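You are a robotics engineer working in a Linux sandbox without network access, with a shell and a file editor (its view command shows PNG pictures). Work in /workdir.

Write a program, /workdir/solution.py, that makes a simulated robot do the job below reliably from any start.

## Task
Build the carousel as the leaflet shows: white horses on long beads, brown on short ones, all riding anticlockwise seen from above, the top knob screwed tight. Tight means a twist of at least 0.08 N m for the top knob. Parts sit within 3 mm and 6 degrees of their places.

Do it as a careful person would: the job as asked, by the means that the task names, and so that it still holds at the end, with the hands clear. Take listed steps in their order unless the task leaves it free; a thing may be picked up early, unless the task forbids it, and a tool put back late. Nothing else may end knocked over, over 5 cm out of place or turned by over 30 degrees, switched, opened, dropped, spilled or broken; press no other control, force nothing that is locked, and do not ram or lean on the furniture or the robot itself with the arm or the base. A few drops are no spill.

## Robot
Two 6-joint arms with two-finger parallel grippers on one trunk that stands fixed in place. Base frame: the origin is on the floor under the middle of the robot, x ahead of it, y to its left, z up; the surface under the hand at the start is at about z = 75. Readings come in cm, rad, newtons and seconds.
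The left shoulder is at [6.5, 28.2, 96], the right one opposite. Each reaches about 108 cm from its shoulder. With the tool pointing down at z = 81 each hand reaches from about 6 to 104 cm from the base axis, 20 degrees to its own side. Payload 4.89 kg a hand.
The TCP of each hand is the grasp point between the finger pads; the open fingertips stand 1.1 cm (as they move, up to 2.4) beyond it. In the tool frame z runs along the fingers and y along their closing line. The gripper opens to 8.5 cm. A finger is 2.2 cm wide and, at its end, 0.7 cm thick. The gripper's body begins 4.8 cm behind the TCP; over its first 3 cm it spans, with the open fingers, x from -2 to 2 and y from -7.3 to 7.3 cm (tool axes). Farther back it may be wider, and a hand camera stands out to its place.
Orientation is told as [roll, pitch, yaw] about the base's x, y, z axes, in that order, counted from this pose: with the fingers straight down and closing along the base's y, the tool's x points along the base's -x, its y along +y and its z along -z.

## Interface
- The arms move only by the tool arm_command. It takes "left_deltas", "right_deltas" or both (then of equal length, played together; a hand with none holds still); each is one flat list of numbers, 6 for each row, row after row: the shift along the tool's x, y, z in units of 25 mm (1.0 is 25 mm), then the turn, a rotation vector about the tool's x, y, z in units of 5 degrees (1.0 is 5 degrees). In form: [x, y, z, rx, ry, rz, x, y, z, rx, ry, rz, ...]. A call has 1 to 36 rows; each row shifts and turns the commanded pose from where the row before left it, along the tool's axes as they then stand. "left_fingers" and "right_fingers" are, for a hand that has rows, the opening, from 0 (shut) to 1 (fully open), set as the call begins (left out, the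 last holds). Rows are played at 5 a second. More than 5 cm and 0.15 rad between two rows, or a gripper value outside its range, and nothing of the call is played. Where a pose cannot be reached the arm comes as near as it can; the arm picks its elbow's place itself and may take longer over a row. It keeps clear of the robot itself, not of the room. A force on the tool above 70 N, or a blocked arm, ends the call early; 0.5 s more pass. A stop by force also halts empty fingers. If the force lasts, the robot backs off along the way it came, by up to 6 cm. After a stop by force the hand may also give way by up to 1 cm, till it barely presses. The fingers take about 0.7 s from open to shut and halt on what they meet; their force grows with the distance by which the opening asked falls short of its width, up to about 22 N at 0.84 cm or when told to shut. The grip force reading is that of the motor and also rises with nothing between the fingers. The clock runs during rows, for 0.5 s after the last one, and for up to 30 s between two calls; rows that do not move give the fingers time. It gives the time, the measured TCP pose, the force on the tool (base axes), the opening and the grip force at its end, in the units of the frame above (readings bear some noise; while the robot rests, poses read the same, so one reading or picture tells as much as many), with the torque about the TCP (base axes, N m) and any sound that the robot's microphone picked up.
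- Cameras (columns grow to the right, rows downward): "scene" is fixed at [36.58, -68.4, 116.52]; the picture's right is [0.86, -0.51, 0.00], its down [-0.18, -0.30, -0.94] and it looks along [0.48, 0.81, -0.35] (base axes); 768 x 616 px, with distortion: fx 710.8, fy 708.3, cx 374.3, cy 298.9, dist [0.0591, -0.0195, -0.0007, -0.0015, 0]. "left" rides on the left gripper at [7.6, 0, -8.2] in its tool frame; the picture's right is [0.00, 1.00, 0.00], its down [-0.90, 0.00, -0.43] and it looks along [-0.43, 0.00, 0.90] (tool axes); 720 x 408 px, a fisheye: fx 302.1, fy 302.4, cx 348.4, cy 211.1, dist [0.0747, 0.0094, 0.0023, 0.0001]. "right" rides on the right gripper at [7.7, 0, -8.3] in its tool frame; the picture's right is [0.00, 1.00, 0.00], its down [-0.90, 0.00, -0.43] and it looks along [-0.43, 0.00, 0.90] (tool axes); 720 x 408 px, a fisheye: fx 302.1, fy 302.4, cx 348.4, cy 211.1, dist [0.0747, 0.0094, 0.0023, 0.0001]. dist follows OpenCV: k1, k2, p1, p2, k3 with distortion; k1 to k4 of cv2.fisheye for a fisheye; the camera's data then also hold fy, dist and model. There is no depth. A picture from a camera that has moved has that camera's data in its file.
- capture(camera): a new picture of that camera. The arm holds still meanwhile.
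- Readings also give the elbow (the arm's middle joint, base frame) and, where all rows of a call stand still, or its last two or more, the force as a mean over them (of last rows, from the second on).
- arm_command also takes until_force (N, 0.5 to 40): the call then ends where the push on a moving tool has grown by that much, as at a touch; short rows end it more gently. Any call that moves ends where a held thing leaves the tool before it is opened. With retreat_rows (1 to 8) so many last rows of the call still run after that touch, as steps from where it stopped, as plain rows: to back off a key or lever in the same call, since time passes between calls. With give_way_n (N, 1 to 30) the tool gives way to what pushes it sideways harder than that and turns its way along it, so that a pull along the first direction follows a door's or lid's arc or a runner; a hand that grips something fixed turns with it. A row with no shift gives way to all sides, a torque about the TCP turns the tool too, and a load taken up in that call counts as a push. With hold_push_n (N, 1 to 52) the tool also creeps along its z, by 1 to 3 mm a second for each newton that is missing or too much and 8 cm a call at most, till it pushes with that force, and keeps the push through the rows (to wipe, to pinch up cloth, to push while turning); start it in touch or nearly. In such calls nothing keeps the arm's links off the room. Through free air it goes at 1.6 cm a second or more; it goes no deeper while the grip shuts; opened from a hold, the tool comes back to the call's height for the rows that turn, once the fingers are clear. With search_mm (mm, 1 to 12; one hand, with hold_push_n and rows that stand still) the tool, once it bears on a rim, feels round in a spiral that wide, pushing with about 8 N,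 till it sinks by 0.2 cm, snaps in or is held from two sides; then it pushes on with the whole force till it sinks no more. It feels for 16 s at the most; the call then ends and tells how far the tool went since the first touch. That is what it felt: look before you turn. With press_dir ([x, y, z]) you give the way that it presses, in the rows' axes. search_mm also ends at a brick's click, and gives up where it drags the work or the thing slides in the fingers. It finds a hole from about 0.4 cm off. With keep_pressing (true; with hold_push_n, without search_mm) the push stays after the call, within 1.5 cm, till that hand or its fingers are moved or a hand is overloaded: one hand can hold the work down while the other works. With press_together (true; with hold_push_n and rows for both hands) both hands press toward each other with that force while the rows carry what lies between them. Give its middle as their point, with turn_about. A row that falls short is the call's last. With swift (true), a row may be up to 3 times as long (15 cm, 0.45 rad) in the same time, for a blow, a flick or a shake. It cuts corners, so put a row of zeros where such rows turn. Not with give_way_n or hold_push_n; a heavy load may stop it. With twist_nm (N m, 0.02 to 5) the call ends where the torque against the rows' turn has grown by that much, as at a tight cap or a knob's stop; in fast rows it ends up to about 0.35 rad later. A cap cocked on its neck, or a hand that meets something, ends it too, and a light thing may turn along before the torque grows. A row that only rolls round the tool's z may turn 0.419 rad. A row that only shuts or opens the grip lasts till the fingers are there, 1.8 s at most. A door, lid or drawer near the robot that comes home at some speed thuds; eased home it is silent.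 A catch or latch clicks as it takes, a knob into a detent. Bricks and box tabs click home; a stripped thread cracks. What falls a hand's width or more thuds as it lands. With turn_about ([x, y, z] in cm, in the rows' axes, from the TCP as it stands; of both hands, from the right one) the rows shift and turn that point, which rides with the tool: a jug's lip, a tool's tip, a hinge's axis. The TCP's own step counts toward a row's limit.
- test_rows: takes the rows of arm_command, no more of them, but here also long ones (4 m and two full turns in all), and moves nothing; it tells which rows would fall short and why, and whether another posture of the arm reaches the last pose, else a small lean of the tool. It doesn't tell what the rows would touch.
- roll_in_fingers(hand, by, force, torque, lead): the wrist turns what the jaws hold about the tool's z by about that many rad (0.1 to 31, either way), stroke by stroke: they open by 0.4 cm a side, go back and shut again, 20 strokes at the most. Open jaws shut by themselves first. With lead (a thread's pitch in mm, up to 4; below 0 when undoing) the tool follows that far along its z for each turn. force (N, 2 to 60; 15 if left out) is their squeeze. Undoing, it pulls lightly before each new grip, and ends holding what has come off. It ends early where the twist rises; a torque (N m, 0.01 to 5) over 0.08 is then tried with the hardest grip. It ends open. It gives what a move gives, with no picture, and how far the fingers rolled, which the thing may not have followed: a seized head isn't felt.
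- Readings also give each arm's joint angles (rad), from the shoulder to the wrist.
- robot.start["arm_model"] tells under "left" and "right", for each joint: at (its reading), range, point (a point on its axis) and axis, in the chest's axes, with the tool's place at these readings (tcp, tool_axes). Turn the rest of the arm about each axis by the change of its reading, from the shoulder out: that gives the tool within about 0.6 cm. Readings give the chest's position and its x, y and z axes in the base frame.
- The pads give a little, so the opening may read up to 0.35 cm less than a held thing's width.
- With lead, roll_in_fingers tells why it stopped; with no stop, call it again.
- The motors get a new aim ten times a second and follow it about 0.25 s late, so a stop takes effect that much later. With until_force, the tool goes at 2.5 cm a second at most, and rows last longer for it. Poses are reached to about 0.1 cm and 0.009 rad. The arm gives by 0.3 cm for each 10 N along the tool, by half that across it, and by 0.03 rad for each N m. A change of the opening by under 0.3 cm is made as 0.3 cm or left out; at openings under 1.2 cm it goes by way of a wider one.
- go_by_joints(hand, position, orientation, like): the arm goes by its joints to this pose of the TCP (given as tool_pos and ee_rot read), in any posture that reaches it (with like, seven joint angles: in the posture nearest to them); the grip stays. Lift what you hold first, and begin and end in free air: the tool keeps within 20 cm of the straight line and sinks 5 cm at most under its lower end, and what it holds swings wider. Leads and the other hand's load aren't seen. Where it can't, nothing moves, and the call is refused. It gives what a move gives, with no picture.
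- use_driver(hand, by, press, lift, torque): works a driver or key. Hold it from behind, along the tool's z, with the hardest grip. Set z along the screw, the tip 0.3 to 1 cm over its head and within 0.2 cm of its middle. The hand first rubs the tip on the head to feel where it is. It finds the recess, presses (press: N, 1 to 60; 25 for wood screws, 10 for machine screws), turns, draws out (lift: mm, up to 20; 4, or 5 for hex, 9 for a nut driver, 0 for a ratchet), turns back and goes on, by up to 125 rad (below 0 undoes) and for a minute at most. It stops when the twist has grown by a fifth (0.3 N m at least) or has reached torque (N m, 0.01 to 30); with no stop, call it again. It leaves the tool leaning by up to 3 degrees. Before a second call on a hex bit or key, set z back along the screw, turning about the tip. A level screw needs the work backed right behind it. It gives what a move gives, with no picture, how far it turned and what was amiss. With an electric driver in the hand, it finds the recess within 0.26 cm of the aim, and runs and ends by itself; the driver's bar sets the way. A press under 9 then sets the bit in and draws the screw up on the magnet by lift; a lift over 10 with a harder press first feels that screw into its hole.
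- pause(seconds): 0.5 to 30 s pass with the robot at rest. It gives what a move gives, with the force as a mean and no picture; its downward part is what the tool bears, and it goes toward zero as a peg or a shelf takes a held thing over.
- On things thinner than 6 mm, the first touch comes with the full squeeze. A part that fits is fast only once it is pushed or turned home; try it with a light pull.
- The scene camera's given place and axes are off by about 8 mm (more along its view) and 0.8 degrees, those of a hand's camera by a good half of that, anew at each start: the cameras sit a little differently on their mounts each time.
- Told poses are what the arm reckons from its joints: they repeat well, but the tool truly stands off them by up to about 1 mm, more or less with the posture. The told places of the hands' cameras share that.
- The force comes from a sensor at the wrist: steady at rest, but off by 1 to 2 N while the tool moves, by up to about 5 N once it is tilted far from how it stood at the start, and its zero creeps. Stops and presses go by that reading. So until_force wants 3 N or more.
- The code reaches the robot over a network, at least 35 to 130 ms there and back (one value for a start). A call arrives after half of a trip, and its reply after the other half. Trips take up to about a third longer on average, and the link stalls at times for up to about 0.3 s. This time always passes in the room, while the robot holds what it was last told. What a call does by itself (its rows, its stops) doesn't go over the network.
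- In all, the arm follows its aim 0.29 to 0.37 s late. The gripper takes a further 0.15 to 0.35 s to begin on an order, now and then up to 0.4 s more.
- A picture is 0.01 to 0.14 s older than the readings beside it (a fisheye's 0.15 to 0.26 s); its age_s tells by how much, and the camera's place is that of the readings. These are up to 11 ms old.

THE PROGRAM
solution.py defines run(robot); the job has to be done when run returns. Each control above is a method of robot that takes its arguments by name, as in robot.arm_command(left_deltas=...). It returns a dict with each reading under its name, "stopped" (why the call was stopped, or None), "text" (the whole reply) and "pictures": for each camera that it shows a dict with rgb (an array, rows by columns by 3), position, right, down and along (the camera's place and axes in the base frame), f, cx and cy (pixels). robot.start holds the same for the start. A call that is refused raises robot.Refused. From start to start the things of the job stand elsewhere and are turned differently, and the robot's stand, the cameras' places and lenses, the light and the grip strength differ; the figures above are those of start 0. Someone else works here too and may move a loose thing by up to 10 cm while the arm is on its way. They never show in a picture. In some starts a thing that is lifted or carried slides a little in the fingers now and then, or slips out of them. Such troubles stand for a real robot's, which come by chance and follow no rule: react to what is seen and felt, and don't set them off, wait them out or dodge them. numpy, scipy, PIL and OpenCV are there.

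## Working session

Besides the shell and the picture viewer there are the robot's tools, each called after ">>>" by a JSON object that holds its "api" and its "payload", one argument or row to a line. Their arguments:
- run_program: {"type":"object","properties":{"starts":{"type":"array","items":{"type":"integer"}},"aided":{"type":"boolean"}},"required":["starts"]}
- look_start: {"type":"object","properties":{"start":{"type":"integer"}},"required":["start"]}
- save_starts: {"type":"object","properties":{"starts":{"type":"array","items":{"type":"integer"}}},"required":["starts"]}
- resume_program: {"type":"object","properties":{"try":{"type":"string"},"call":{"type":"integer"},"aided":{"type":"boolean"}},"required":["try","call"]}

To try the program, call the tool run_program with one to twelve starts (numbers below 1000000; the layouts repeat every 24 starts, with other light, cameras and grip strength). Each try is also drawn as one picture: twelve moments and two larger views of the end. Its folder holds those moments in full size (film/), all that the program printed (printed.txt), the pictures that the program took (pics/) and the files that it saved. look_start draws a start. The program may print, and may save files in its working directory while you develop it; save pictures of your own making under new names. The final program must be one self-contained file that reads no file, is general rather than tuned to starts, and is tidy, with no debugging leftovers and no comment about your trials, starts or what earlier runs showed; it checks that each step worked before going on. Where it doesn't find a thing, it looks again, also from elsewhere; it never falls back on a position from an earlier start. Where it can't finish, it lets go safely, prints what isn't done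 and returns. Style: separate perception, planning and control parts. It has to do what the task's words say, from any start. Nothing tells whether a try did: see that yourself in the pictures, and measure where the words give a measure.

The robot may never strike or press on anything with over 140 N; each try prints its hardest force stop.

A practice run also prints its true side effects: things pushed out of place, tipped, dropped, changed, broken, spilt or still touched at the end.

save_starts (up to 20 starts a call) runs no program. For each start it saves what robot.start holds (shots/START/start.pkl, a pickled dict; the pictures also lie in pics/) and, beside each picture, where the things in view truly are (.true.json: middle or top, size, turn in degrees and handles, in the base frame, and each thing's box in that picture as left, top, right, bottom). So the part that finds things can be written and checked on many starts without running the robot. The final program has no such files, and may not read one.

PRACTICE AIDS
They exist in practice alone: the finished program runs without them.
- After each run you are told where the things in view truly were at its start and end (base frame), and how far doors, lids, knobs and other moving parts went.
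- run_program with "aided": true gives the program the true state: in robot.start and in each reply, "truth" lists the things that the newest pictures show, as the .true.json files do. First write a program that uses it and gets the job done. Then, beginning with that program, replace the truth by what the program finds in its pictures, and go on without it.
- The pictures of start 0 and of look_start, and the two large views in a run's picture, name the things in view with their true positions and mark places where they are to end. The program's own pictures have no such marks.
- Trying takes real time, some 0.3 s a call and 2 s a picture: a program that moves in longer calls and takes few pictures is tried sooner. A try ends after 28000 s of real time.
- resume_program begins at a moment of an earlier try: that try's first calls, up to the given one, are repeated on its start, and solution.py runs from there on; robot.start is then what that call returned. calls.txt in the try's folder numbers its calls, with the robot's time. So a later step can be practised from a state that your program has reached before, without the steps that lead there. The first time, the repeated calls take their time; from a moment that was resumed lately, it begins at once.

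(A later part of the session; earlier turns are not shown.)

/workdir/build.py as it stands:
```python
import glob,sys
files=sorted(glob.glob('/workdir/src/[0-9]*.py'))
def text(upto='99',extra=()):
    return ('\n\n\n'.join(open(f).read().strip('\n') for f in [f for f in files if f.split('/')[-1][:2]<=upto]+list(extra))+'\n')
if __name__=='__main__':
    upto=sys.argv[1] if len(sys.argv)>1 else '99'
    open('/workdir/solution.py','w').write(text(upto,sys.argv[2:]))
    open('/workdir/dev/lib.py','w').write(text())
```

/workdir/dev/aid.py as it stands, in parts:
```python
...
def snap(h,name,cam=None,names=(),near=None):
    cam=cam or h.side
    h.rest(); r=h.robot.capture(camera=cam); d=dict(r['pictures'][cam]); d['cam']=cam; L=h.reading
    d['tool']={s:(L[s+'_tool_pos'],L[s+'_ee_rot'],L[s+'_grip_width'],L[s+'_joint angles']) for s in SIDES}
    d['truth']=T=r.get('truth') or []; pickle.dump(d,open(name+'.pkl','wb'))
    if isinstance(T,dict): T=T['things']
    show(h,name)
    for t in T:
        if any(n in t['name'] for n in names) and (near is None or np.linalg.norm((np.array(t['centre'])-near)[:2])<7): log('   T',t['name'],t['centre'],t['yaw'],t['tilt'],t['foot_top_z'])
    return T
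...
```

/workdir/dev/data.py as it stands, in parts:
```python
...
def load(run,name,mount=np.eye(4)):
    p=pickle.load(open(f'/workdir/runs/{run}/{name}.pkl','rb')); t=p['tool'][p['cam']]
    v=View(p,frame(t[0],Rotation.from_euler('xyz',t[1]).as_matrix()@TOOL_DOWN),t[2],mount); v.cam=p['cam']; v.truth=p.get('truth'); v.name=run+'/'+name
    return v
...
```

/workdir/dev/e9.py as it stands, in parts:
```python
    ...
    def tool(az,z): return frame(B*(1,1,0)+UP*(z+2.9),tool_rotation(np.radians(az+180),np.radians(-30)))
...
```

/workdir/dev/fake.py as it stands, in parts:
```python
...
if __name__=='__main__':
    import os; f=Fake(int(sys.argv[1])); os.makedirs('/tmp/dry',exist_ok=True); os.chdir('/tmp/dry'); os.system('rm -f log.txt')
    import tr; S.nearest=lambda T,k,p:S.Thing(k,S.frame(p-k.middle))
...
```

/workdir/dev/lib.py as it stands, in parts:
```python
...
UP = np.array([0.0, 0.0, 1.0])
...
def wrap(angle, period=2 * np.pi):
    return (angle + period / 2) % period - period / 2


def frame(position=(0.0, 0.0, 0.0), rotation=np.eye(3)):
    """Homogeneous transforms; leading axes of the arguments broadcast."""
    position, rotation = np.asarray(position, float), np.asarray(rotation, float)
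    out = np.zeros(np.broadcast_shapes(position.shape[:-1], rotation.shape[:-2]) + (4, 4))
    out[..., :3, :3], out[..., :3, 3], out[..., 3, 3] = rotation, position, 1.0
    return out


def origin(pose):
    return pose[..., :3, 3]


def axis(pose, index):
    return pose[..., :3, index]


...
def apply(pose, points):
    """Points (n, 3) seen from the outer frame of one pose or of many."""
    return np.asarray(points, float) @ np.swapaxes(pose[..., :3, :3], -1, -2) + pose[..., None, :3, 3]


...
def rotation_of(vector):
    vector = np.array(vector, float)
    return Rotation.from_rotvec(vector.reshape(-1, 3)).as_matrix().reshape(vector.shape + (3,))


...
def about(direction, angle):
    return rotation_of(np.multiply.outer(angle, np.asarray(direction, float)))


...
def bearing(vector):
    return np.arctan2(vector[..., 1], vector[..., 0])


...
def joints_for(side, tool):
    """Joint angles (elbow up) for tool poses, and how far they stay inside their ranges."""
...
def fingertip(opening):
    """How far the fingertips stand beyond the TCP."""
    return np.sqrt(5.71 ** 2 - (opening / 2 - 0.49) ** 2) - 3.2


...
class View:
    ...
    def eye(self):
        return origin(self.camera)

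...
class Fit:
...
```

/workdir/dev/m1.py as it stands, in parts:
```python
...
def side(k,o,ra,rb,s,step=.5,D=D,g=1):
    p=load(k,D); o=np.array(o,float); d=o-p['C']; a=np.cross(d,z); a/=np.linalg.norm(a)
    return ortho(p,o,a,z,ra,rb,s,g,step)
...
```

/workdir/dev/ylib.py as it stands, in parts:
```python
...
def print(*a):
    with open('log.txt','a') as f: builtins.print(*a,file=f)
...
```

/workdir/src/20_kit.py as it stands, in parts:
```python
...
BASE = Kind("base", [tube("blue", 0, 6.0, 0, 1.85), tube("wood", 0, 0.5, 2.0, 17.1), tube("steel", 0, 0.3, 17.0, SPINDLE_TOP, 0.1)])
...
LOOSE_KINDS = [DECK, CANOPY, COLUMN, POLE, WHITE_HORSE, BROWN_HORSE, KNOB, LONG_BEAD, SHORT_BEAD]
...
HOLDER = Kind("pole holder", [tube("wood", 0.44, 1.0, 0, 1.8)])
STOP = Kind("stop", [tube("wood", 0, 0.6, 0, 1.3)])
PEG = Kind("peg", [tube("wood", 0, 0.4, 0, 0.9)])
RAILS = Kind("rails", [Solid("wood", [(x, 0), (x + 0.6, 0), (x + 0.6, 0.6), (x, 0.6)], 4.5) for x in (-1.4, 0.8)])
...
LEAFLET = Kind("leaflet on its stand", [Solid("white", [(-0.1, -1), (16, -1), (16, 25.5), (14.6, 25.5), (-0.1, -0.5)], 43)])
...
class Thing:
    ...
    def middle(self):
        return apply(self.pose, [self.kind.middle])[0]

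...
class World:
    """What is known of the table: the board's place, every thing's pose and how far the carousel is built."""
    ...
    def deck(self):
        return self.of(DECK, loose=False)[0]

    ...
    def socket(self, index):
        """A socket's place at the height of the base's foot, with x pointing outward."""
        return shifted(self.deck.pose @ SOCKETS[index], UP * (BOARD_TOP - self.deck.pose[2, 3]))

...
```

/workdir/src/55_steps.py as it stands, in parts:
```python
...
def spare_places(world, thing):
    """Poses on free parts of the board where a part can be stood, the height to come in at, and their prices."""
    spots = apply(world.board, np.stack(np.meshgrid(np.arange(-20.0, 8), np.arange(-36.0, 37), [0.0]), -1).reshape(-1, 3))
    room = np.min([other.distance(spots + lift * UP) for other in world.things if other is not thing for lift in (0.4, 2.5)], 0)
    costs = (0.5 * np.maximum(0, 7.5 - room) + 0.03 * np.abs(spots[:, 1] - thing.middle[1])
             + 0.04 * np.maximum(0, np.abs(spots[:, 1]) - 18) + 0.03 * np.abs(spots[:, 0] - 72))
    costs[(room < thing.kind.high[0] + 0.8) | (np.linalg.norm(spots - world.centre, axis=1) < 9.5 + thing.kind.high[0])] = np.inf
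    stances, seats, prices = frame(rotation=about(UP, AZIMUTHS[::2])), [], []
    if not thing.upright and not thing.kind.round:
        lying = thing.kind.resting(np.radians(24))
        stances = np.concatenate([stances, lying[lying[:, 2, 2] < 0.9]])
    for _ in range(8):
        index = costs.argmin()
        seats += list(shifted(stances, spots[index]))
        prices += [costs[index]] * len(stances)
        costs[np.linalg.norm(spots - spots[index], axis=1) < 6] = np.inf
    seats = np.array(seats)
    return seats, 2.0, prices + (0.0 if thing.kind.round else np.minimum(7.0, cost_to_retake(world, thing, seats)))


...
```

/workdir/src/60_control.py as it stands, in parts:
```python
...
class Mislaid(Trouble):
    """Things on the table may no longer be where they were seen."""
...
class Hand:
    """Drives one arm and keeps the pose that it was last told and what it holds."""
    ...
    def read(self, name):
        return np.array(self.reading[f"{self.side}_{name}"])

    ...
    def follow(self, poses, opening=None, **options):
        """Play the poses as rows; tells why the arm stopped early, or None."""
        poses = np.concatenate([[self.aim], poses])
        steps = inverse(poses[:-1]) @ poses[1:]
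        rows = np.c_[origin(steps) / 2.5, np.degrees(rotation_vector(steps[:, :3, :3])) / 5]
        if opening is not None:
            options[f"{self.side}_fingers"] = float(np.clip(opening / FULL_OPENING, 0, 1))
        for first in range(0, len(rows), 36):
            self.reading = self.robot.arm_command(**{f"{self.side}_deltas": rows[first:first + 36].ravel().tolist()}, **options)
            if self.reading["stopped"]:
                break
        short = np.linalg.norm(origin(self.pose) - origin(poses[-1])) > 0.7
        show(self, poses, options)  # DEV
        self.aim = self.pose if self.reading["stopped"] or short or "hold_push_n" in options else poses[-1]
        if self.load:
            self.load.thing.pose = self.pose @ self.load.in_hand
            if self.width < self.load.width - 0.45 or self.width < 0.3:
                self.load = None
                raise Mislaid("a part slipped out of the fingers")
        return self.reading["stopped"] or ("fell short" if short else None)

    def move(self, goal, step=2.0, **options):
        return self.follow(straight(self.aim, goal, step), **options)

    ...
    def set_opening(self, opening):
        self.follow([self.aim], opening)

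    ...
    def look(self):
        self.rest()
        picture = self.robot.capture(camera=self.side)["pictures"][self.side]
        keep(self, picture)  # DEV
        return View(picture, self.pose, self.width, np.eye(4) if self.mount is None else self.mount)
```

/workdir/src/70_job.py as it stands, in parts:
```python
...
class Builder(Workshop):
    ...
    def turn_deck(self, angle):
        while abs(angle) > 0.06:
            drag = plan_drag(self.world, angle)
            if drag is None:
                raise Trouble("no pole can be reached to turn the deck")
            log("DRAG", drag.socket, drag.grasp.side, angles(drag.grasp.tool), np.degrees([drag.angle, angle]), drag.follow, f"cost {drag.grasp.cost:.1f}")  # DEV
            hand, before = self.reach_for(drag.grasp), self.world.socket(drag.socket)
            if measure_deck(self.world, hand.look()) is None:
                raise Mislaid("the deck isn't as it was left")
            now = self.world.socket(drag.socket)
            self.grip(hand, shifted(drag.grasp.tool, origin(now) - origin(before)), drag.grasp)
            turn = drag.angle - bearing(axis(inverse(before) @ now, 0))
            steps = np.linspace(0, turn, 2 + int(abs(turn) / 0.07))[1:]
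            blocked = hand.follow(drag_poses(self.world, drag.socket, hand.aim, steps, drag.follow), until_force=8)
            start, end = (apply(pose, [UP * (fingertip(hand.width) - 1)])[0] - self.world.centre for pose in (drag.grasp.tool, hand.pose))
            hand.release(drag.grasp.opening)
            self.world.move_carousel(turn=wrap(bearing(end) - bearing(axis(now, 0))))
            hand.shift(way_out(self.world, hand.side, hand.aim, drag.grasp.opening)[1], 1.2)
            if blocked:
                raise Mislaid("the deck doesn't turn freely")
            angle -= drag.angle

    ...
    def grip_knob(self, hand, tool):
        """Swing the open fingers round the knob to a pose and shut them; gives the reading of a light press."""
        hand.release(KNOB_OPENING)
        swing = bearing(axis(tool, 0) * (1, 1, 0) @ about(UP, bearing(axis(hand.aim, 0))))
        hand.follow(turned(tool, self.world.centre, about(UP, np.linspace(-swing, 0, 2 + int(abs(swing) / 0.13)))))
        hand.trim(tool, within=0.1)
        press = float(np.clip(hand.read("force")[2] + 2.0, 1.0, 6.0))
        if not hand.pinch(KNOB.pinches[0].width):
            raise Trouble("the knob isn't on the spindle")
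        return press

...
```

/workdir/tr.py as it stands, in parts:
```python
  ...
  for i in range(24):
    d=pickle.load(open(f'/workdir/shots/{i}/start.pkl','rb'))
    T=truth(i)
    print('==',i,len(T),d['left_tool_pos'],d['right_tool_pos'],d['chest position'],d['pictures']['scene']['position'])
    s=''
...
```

```bash
cd /workdir; df -h . | tail -1; python - <<'EOF'
p='src/60_control.py'; s=open(p).read()
a=s.index("        if self.load:\n            self.load.thing.pose"); b=s.index("    def move(")
s=s[:a]+'''        stopped = self.reading["stopped"] or ("fell short" if short else None)
        if self.load:
            self.feel_load(doubtful=stopped and "until_force" not in options)
        return stopped

    def feel_load(self, doubtful):
        """Keep the held part's pose up to date, and notice when it is gone."""
        load, self.load = self.load, None
        if doubtful or self.width < load.width - 0.35:
            self.set_opening(0)
            if self.width < 0.35:
                raise Mislaid(f"the {load.thing.kind.name} slipped out of the fingers")
        load.thing.pose, load.width, self.load = self.pose @ load.in_hand, self.width, load

'''+s[b:]
open(p,'w').write(s)
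p='src/70_job.py'; s=open(p).read()
s=s.replace('''            start, end = (apply(pose, [UP * (fingertip(hand.width) - 1)])[0] - self.world.centre for pose in (drag.grasp.tool, hand.pose))
''','''            pole = apply(hand.pose, [UP * (fingertip(hand.width) - drag.grasp.pinch.depth)])[0]
''').replace("wrap(bearing(end) - bearing(axis(now, 0)))","wrap(bearing(pole - self.world.centre) - bearing(axis(now, 0)))")
s=s.replace('''        swing = bearing(axis(tool, 0) * (1, 1, 0) @ about(UP, bearing(axis(hand.aim, 0))))
''','''        swing = wrap(bearing(axis(tool, 2)) - bearing(axis(hand.aim, 2)))
''')
open(p,'w').write(s)
EOF
cat > dev/aid2.py <<'EOF'
import builtins, pickle, time, os, traceback
np.set_printoptions(precision=2,suppress=True,linewidth=200)
DEV={'looks':0,'calls':0}
KINDS={k.name:k for k in LOOSE_KINDS+[BASE,HOLDER,STOP,PEG,RAILS,LEAFLET]}
def log(*a):
    with open('log.txt','a') as f: builtins.print(*a,file=f)
def angles(tool):
    y=tool[:3,1]; az=bearing(np.cross(y,UP))+np.pi; a=np.array([np.cos(az),np.sin(az),0])
    if tool[:3,0]@a*np.abs(tool[2,2])<0: az+=np.pi; a=-a
    return int(round(np.degrees(wrap(az)))),int(round(np.degrees(np.arctan2(tool[:3,2]@a,-tool[2,2]))))
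def show(h,poses,options):
    L=h.reading; x=[l for l in L['text'].split('\n') if not l.startswith(('left','right','clock','chest','truth','stopped')) and l.strip()]
    log('      .%d'%DEV['calls'],h.side[0],'t',L['clock'],'n',len(poses)-1,h.read('tool_pos'),'e',origin(h.pose)-origin(poses[-1]),'F',h.read('force'),h.read('torque')[2],'w',h.width,','.join(k[:9] for k in options),(L['stopped'] or '')[:70],' | '.join(x)[:200])
def state(b):
    w=b.world
    S=dict(calls=DEV['calls'],mounts={s:h.mount for s,h in b.hands.items()},aims={s:h.aim for s,h in b.hands.items()})
    if w:
        S.update(board=w.board,things=[(t.kind.name,t.pose,t.loose) for t in w.things],carousel=[w.things.index(t) for t in w.carousel],stacks=[[w.things.index(t) for t in s] for s in w.stacks],
            loads={s:(w.things.index(h.load.thing),vars(h.load.pinch),h.load.in_hand,h.load.width) for s,h in b.hands.items() if h.load and h.load.thing in w.things})
    return S
def world_from(S):
    w=World(S['board']); w.things=[Thing(KINDS[n],p,l) for n,p,l in S['things']]; w.base=w.things[0]
    w.carousel=[w.things[i] for i in S['carousel']]; w.stacks=[[w.things[i] for i in s] for s in S['stacks']]
    return w
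def keep(h,picture):
    d=dict(picture); d['rgb']=cv2.imencode('.png',np.asarray(d['rgb']))[1]; T=DEV.get('truth') or []
    if isinstance(T,dict): T=T['things']
    d.update(side=h.side,tool=h.pose,width=h.width,state=state(DEV['b']),truth=T)
    os.makedirs('looks',exist_ok=True); pickle.dump(d,open('looks/%03d.pkl'%DEV['looks'],'wb'))
    tip=apply(h.pose,[(0,0,1.5)])[0]
    near=sorted(T,key=lambda t:np.linalg.norm(np.array(t['centre'])-tip))[:3] if h.mount is not None and tip[2]<100 else []
    log('   LOOK',DEV['looks'],'call',DEV['calls'],'cpu %.0f'%time.process_time(),'; '.join('%s %s y%d t%d z%.1f'%(t['name'].split()[-1],t['centre'],t['yaw'],t['tilt'],t['foot_top_z'][0]) for t in near)); DEV['looks']+=1
def note_world(b):
    w=b.world
    log('WORLD call',DEV['calls'],w.centre,'; '.join('%s %s%s'%(t.kind.name,t.middle.round(1),'' if t.upright else ' lying') for t in w.things if t.loose))
    pickle.dump(state(b),open('state_%04d.pkl'%DEV['calls'],'wb'))
def attach(b,robot):
    DEV['b']=b
    class Counting:
        start=robot.start
        def __getattr__(s,name):
            def call(**k):
                r=getattr(robot,name)(**k); DEV['calls']+=1
                if name=='capture': DEV['truth']=r.get('truth')
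                return r
            return call
    for h in b.hands.values(): h.robot=Counting()
_run=run
def run(robot):
    try: _run(robot)
    except Exception: log(traceback.format_exc()); print('CRASH')
EOF
cat > dev/fake2.py <<'EOF'
"""logic dry run: kinematics only, perception stubbed"""
import sys,pickle,os,time; sys.path[:0]=['/workdir/dev','/workdir']
import numpy as np, p1, lib as S
exec(open('/workdir/dev/aid2.py').read(),S.__dict__)
class Fake:
    class Refused(Exception): pass
    def __init__(s,i):
        s.start=pickle.load(open(f'/workdir/shots/{i}/start.pkl','rb')); s.r=dict(s.start); s.r['text']=''; s.r['stopped']=None; s.want=0; s.turn=0; s.r['clock']=0; s.pics=0
        s.P={h:S.Hand(s,h).pose for h in S.SIDES}
    def arm_command(s,**k):
        for h in S.SIDES:
            for r in np.reshape(k.get(h+'_deltas',[]),(-1,6)):
                assert np.linalg.norm(r[:3])*2.5<=5 and np.radians(np.linalg.norm(r[3:])*5)<=.15,r
                s.P[h]=s.P[h]@S.frame(r[:3]*2.5,S.rotation_of(np.radians(r[3:]*5))); s.r['clock']=round(s.r['clock']+.2,1)
                if S.joints_for(h,s.P[h])[1]<-.01: print('OUT OF REACH',h,s.P[h][:3,3],S.joints_for(h,s.P[h])[0])
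                if 'hold_push_n' in k: s.turn+=np.radians(np.linalg.norm(r[3:])*5)
            s.r[h+'_tool_pos']=list(s.P[h][:3,3]); s.r[h+'_ee_rot']=list(S.Rotation.from_matrix(s.P[h][:3,:3]@S.TOOL_DOWN).as_euler('xyz'))
            if h+'_fingers' in k: s.r[h+'_grip_width']=k[h+'_fingers']*8.5 or s.want; s.r['clock']+=1
            s.r[h+'_torque']=[0,0,.17*(s.turn>38 and s.r[h+'_grip_width']<3)]
        s.r['clock']+=.6
        return dict(s.r)
    def pause(s,**k): s.r['clock']+=.6; return dict(s.r)
    def capture(s,camera): s.pics+=1; return dict(pictures=s.start['pictures'])
pinch=S.Hand.pinch
def p2(h,w): F.want=w; return pinch(h,w)
S.Hand.pinch=p2; S.keep=lambda *a:None
S.find_mount=lambda v:np.eye(4); S.find_board=lambda v:p1.sim(N); S.find_leaflet=S.find_parts=S.find_deck_again=lambda *a:None
S.examine=lambda w,t,v:t.pose; S.strayed=lambda *a:[]; S.measure_held=lambda v,k,p,i:i
S.measure_spindle=lambda w,v:w.centre+S.SPINDLE_TOP*S.UP; S.measure_deck=lambda w,v,doubt=0:w.deck.pose
S.measure_pole=lambda w,v,s:S.origin(w.socket(s))+13.6*S.UP; S.measure_seated=lambda w,v,t:S.Fit(t.pose,.8,100)
for N in map(int,sys.argv[1].split(',')):
    os.makedirs(f'/tmp/dry{N}',exist_ok=True); os.chdir(f'/tmp/dry{N}'); os.system('rm -f log.txt'); F=Fake(N); t=time.time(); S.DEV['calls']=0
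    S.run(F); L=open('log.txt').read()
    print(N,'clock %.0f calls %d pics %d cpu %.0f'%(F.r['clock'],S.DEV['calls'],F.pics,time.time()-t),{k:L.count(k) for k in('FETCH','DRAG','ASIDE')},[l for l in L.split('\n') if l.startswith('TROUBLE')],L[L.find('Traceback'):] if 'Traceback' in L else '',flush=True)
EOF
python build.py; cd dev; export OMP_NUM_THREADS=1; python fake2.py 0 & python fake2.py 21; wait
```

```text
/dev/vda        252G  2.1G   80G   3% /
CRASH
0 clock 57 calls 34 pics 10 cpu 0 {'FETCH': 0, 'DRAG': 0, 'ASIDE': 0} [] Traceback (most recent call last):
  File "<string>", line 50, in run
  File "/workdir/dev/lib.py", line 2110, in run
    steps[0][1]()
    ~~~~~~~~~~~^^
  File "/workdir/dev/lib.py", line 2087, in <lambda>
    ("the deck", lambda: (self.clear_the_way(), self.install(DECK))),
                          ~~~~~~~~~~~~~~~~~~^^
  File "/workdir/dev/lib.py", line 2005, in clear_the_way
    self.persist(step, 10)
    ~~~~~~~~~~~~^^^^^^^^^^
  File "/workdir/dev/lib.py", line 1988, in persist
    if step():
       ~~~~^^
  File "/workdir/dev/lib.py", line 2000, in step
    plan = plan_clearing(self.world, self.shunned)
  File "/workdir/dev/lib.py", line 1451, in plan_clearing
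    plan = plan_staging(world, thing, shunned) if later > AWKWARD else None
           ~~~~~~~~~~~~^^^^^^^^^^^^^^^^^^^^^^^
  File "/workdir/dev/lib.py", line 1424, in plan_staging
    places, options = spare_places(world, thing), []
                      ~~~~~~~~~~~~^^^^^^^^^^^^^^
  File "/workdir/dev/lib.py", line 1365, in spare_places
    return seats, 2.0, prices + (0.0 if thing.kind.round else np.minimum(7.0, cost_to_retake(world, thing, seats)))
                       ~~~~~~~^~~~~~~~~~~~~~~~~~~~~~~~~~~~~~~~~~~~~~~~~~~~~~~~~~~~~~~~~~~~~~~~~~~~~~~~~~~~~~~~~~~~~
TypeError: can only concatenate list (not "float") to list


The carousel is built and its knob is tight.
21 clock 1212 calls 614 pics 72 cpu 16 {'FETCH': 18, 'DRAG': 7, 'ASIDE': 2} [] 
```

```bash
cd /workdir; sed -i 's/    seats = np.array(seats)$/    seats, prices = np.array(seats), np.array(prices)/' src/55_steps.py; python build.py; cd dev; export OMP_NUM_THREADS=1; python fake2.py 0,1,2,3,4,5,6,7,8,9,10,11 > /tmp/a0.txt & python fake2.py 12,13,14,15,16,17,18,19,20,21,22,23 > /tmp/a1.txt; wait; cat /tmp/a0.txt /tmp/a1.txt | grep -v "^The carousel is built" | cut -c1-250
```

```text
0 clock 1192 calls 595 pics 74 cpu 16 {'FETCH': 19, 'DRAG': 6, 'ASIDE': 3} [] 
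1 clock 1203 calls 599 pics 72 cpu 17 {'FETCH': 18, 'DRAG': 7, 'ASIDE': 2} [] 
2 clock 1111 calls 593 pics 71 cpu 16 {'FETCH': 18, 'DRAG': 6, 'ASIDE': 2} [] 
3 clock 1065 calls 545 pics 66 cpu 15 {'FETCH': 16, 'DRAG': 7, 'ASIDE': 0} [] 
4 clock 1134 calls 566 pics 69 cpu 20 {'FETCH': 17, 'DRAG': 7, 'ASIDE': 1} [] 
5 clock 1209 calls 612 pics 72 cpu 17 {'FETCH': 18, 'DRAG': 7, 'ASIDE': 2} [] 
6 clock 1137 calls 559 pics 68 cpu 14 {'FETCH': 17, 'DRAG': 6, 'ASIDE': 1} [] 
7 clock 1250 calls 608 pics 75 cpu 21 {'FETCH': 19, 'DRAG': 7, 'ASIDE': 3} [] 
8 clock 1189 calls 598 pics 72 cpu 18 {'FETCH': 18, 'DRAG': 7, 'ASIDE': 2} [] 
9 clock 1225 calls 607 pics 75 cpu 16 {'FETCH': 19, 'DRAG': 7, 'ASIDE': 3} [] 
10 clock 1152 calls 585 pics 74 cpu 17 {'FETCH': 19, 'DRAG': 6, 'ASIDE': 3} [] 
11 clock 1198 calls 605 pics 74 cpu 15 {'FETCH': 19, 'DRAG': 6, 'ASIDE': 3} [] 
12 clock 1025 calls 535 pics 66 cpu 16 {'FETCH': 16, 'DRAG': 7, 'ASIDE': 0} [] 
13 clock 1222 calls 615 pics 74 cpu 16 {'FETCH': 19, 'DRAG': 6, 'ASIDE': 3} [] 
14 clock 1125 calls 589 pics 71 cpu 14 {'FETCH': 18, 'DRAG': 6, 'ASIDE': 2} [] 
15 clock 1082 calls 554 pics 68 cpu 15 {'FETCH': 17, 'DRAG': 6, 'ASIDE': 1} [] 
16 clock 1138 calls 575 pics 71 cpu 17 {'FETCH': 18, 'DRAG': 6, 'ASIDE': 2} [] 
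17 clock 1237 calls 620 pics 78 cpu 19 {'FETCH': 20, 'DRAG': 7, 'ASIDE': 4} [] 
18 clock 1132 calls 603 pics 77 cpu 15 {'FETCH': 20, 'DRAG': 6, 'ASIDE': 4} [] 
19 clock 1174 calls 610 pics 78 cpu 17 {'FETCH': 20, 'DRAG': 7, 'ASIDE': 4} [] 
Stopped: no short bead can be taken. Not done: the beads, the horses, the canopy, the top knob, screwing the knob tight.
20 clock 1260 calls 663 pics 167 cpu 74 {'FETCH': 11, 'DRAG': 4, 'ASIDE': 2} ['TROUBLE Mislaid no short bead can be taken', 'TROUBLE Mislaid no short bead can be taken', 'TROUBLE Mislaid no short bead can be taken', 'TROUBLE Mislaid no short bead can
21 clock 1239 calls 618 pics 72 cpu 17 {'FETCH': 18, 'DRAG': 7, 'ASIDE': 2} [] 
22 clock 1121 calls 608 pics 74 cpu 19 {'FETCH': 19, 'DRAG': 6, 'ASIDE': 3} [] 
23 clock 1182 calls 621 pics 78 cpu 20 {'FETCH': 20, 'DRAG': 7, 'ASIDE': 4} [] 
```

```bash
cd /workdir && ls && wc -l src/*.py && cat build.py && cat dev/aid2.py
```

```text
build.py
dev
pics
runs
shots
solution.py
src
src_old1
start0
tr.py
v
    12 src/00_head.py
   196 src/10_geometry.py
   267 src/20_kit.py
   145 src/30_camera.py
   152 src/35_fit.py
   150 src/40_find.py
   111 src/45_close.py
   241 src/50_planning.py
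   265 src/55_steps.py
   105 src/60_control.py
   176 src/65_builder.py
   274 src/70_job.py
  2094 total
import glob,sys
files=sorted(glob.glob('/workdir/src/[0-9]*.py'))
def text(upto='99',extra=()):
    return ('\n\n\n'.join(open(f).read().strip('\n') for f in [f for f in files if f.split('/')[-1][:2]<=upto]+list(extra))+'\n')
if __name__=='__main__':
    upto=sys.argv[1] if len(sys.argv)>1 else '99'
    open('/workdir/solution.py','w').write(text(upto,sys.argv[2:]))
    open('/workdir/dev/lib.py','w').write(text())
import builtins, pickle, time, os, traceback
np.set_printoptions(precision=2,suppress=True,linewidth=200)
DEV={'looks':0,'calls':0}
KINDS={k.name:k for k in LOOSE_KINDS+[BASE,HOLDER,STOP,PEG,RAILS,LEAFLET]}
def log(*a):
    with open('log.txt','a') as f: builtins.print(*a,file=f)
def angles(tool):
    y=tool[:3,1]; az=bearing(np.cross(y,UP))+np.pi; a=np.array([np.cos(az),np.sin(az),0])
    if tool[:3,0]@a*np.abs(tool[2,2])<0: az+=np.pi; a=-a
    return int(round(np.degrees(wrap(az)))),int(round(np.degrees(np.arctan2(tool[:3,2]@a,-tool[2,2]))))
def show(h,poses,options):
    L=h.reading; x=[l for l in L['text'].split('\n') if not l.startswith(('left','right','clock','chest','truth','stopped')) and l.strip()]
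    log('      .%d'%DEV['calls'],h.side[0],'t',L['clock'],'n',len(poses)-1,h.read('tool_pos'),'e',origin(h.pose)-origin(poses[-1]),'F',h.read('force'),h.read('torque')[2],'w',h.width,','.join(k[:9] for k in options),(L['stopped'] or '')[:70],' | '.join(x)[:200])
def state(b):
    w=b.world
    S=dict(calls=DEV['calls'],mounts={s:h.mount for s,h in b.hands.items()},aims={s:h.aim for s,h in b.hands.items()})
    if w:
        S.update(board=w.board,things=[(t.kind.name,t.pose,t.loose) for t in w.things],carousel=[w.things.index(t) for t in w.carousel],stacks=[[w.things.index(t) for t in s] for s in w.stacks],
            loads={s:(w.things.index(h.load.thing),vars(h.load.pinch),h.load.in_hand,h.load.width) for s,h in b.hands.items() if h.load and h.load.thing in w.things})
    return S
def world_from(S):
    w=World(S['board']); w.things=[Thing(KINDS[n],p,l) for n,p,l in S['things']]; w.base=w.things[0]
    w.carousel=[w.things[i] for i in S['carousel']]; w.stacks=[[w.things[i] for i in s] for s in S['stacks']]
    return w
def keep(h,picture):
    d=dict(picture); d['rgb']=cv2.imencode('.png',np.asarray(d['rgb']))[1]; T=DEV.get('truth') or []
    if isinstance(T,dict): T=T['things']
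    d.update(side=h.side,tool=h.pose,width=h.width,state=state(DEV['b']),truth=T)
    os.makedirs('looks',exist_ok=True); pickle.dump(d,open('looks/%03d.pkl'%DEV['looks'],'wb'))
    tip=apply(h.pose,[(0,0,1.5)])[0]
    near=sorted(T,key=lambda t:np.linalg.norm(np.array(t['centre'])-tip))[:3] if h.mount is not None and tip[2]<100 else []
    log('   LOOK',DEV['looks'],'call',DEV['calls'],'cpu %.0f'%time.process_time(),'; '.join('%s %s y%d t%d z%.1f'%(t['name'].split()[-1],t['centre'],t['yaw'],t['tilt'],t['foot_top_z'][0]) for t in near)); DEV['looks']+=1
def note_world(b):
    w=b.world
    log('WORLD call',DEV['calls'],w.centre,'; '.join('%s %s%s'%(t.kind.name,t.middle.round(1),'' if t.upright else ' lying') for t in w.things if t.loose))
    pickle.dump(state(b),open('state_%04d.pkl'%DEV['calls'],'wb'))
def attach(b,robot):
    DEV['b']=b
    class Counting:
        start=robot.start
        def __getattr__(s,name):
            def call(**k):
                r=getattr(robot,name)(**k); DEV['calls']+=1
                if name=='capture': DEV['truth']=r.get('truth')
                return r
            return call
    for h in b.hands.values(): h.robot=Counting()
_run=run
def run(robot):
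    try: _run(robot)
    except Exception: log(traceback.format_exc()); print('CRASH')
```

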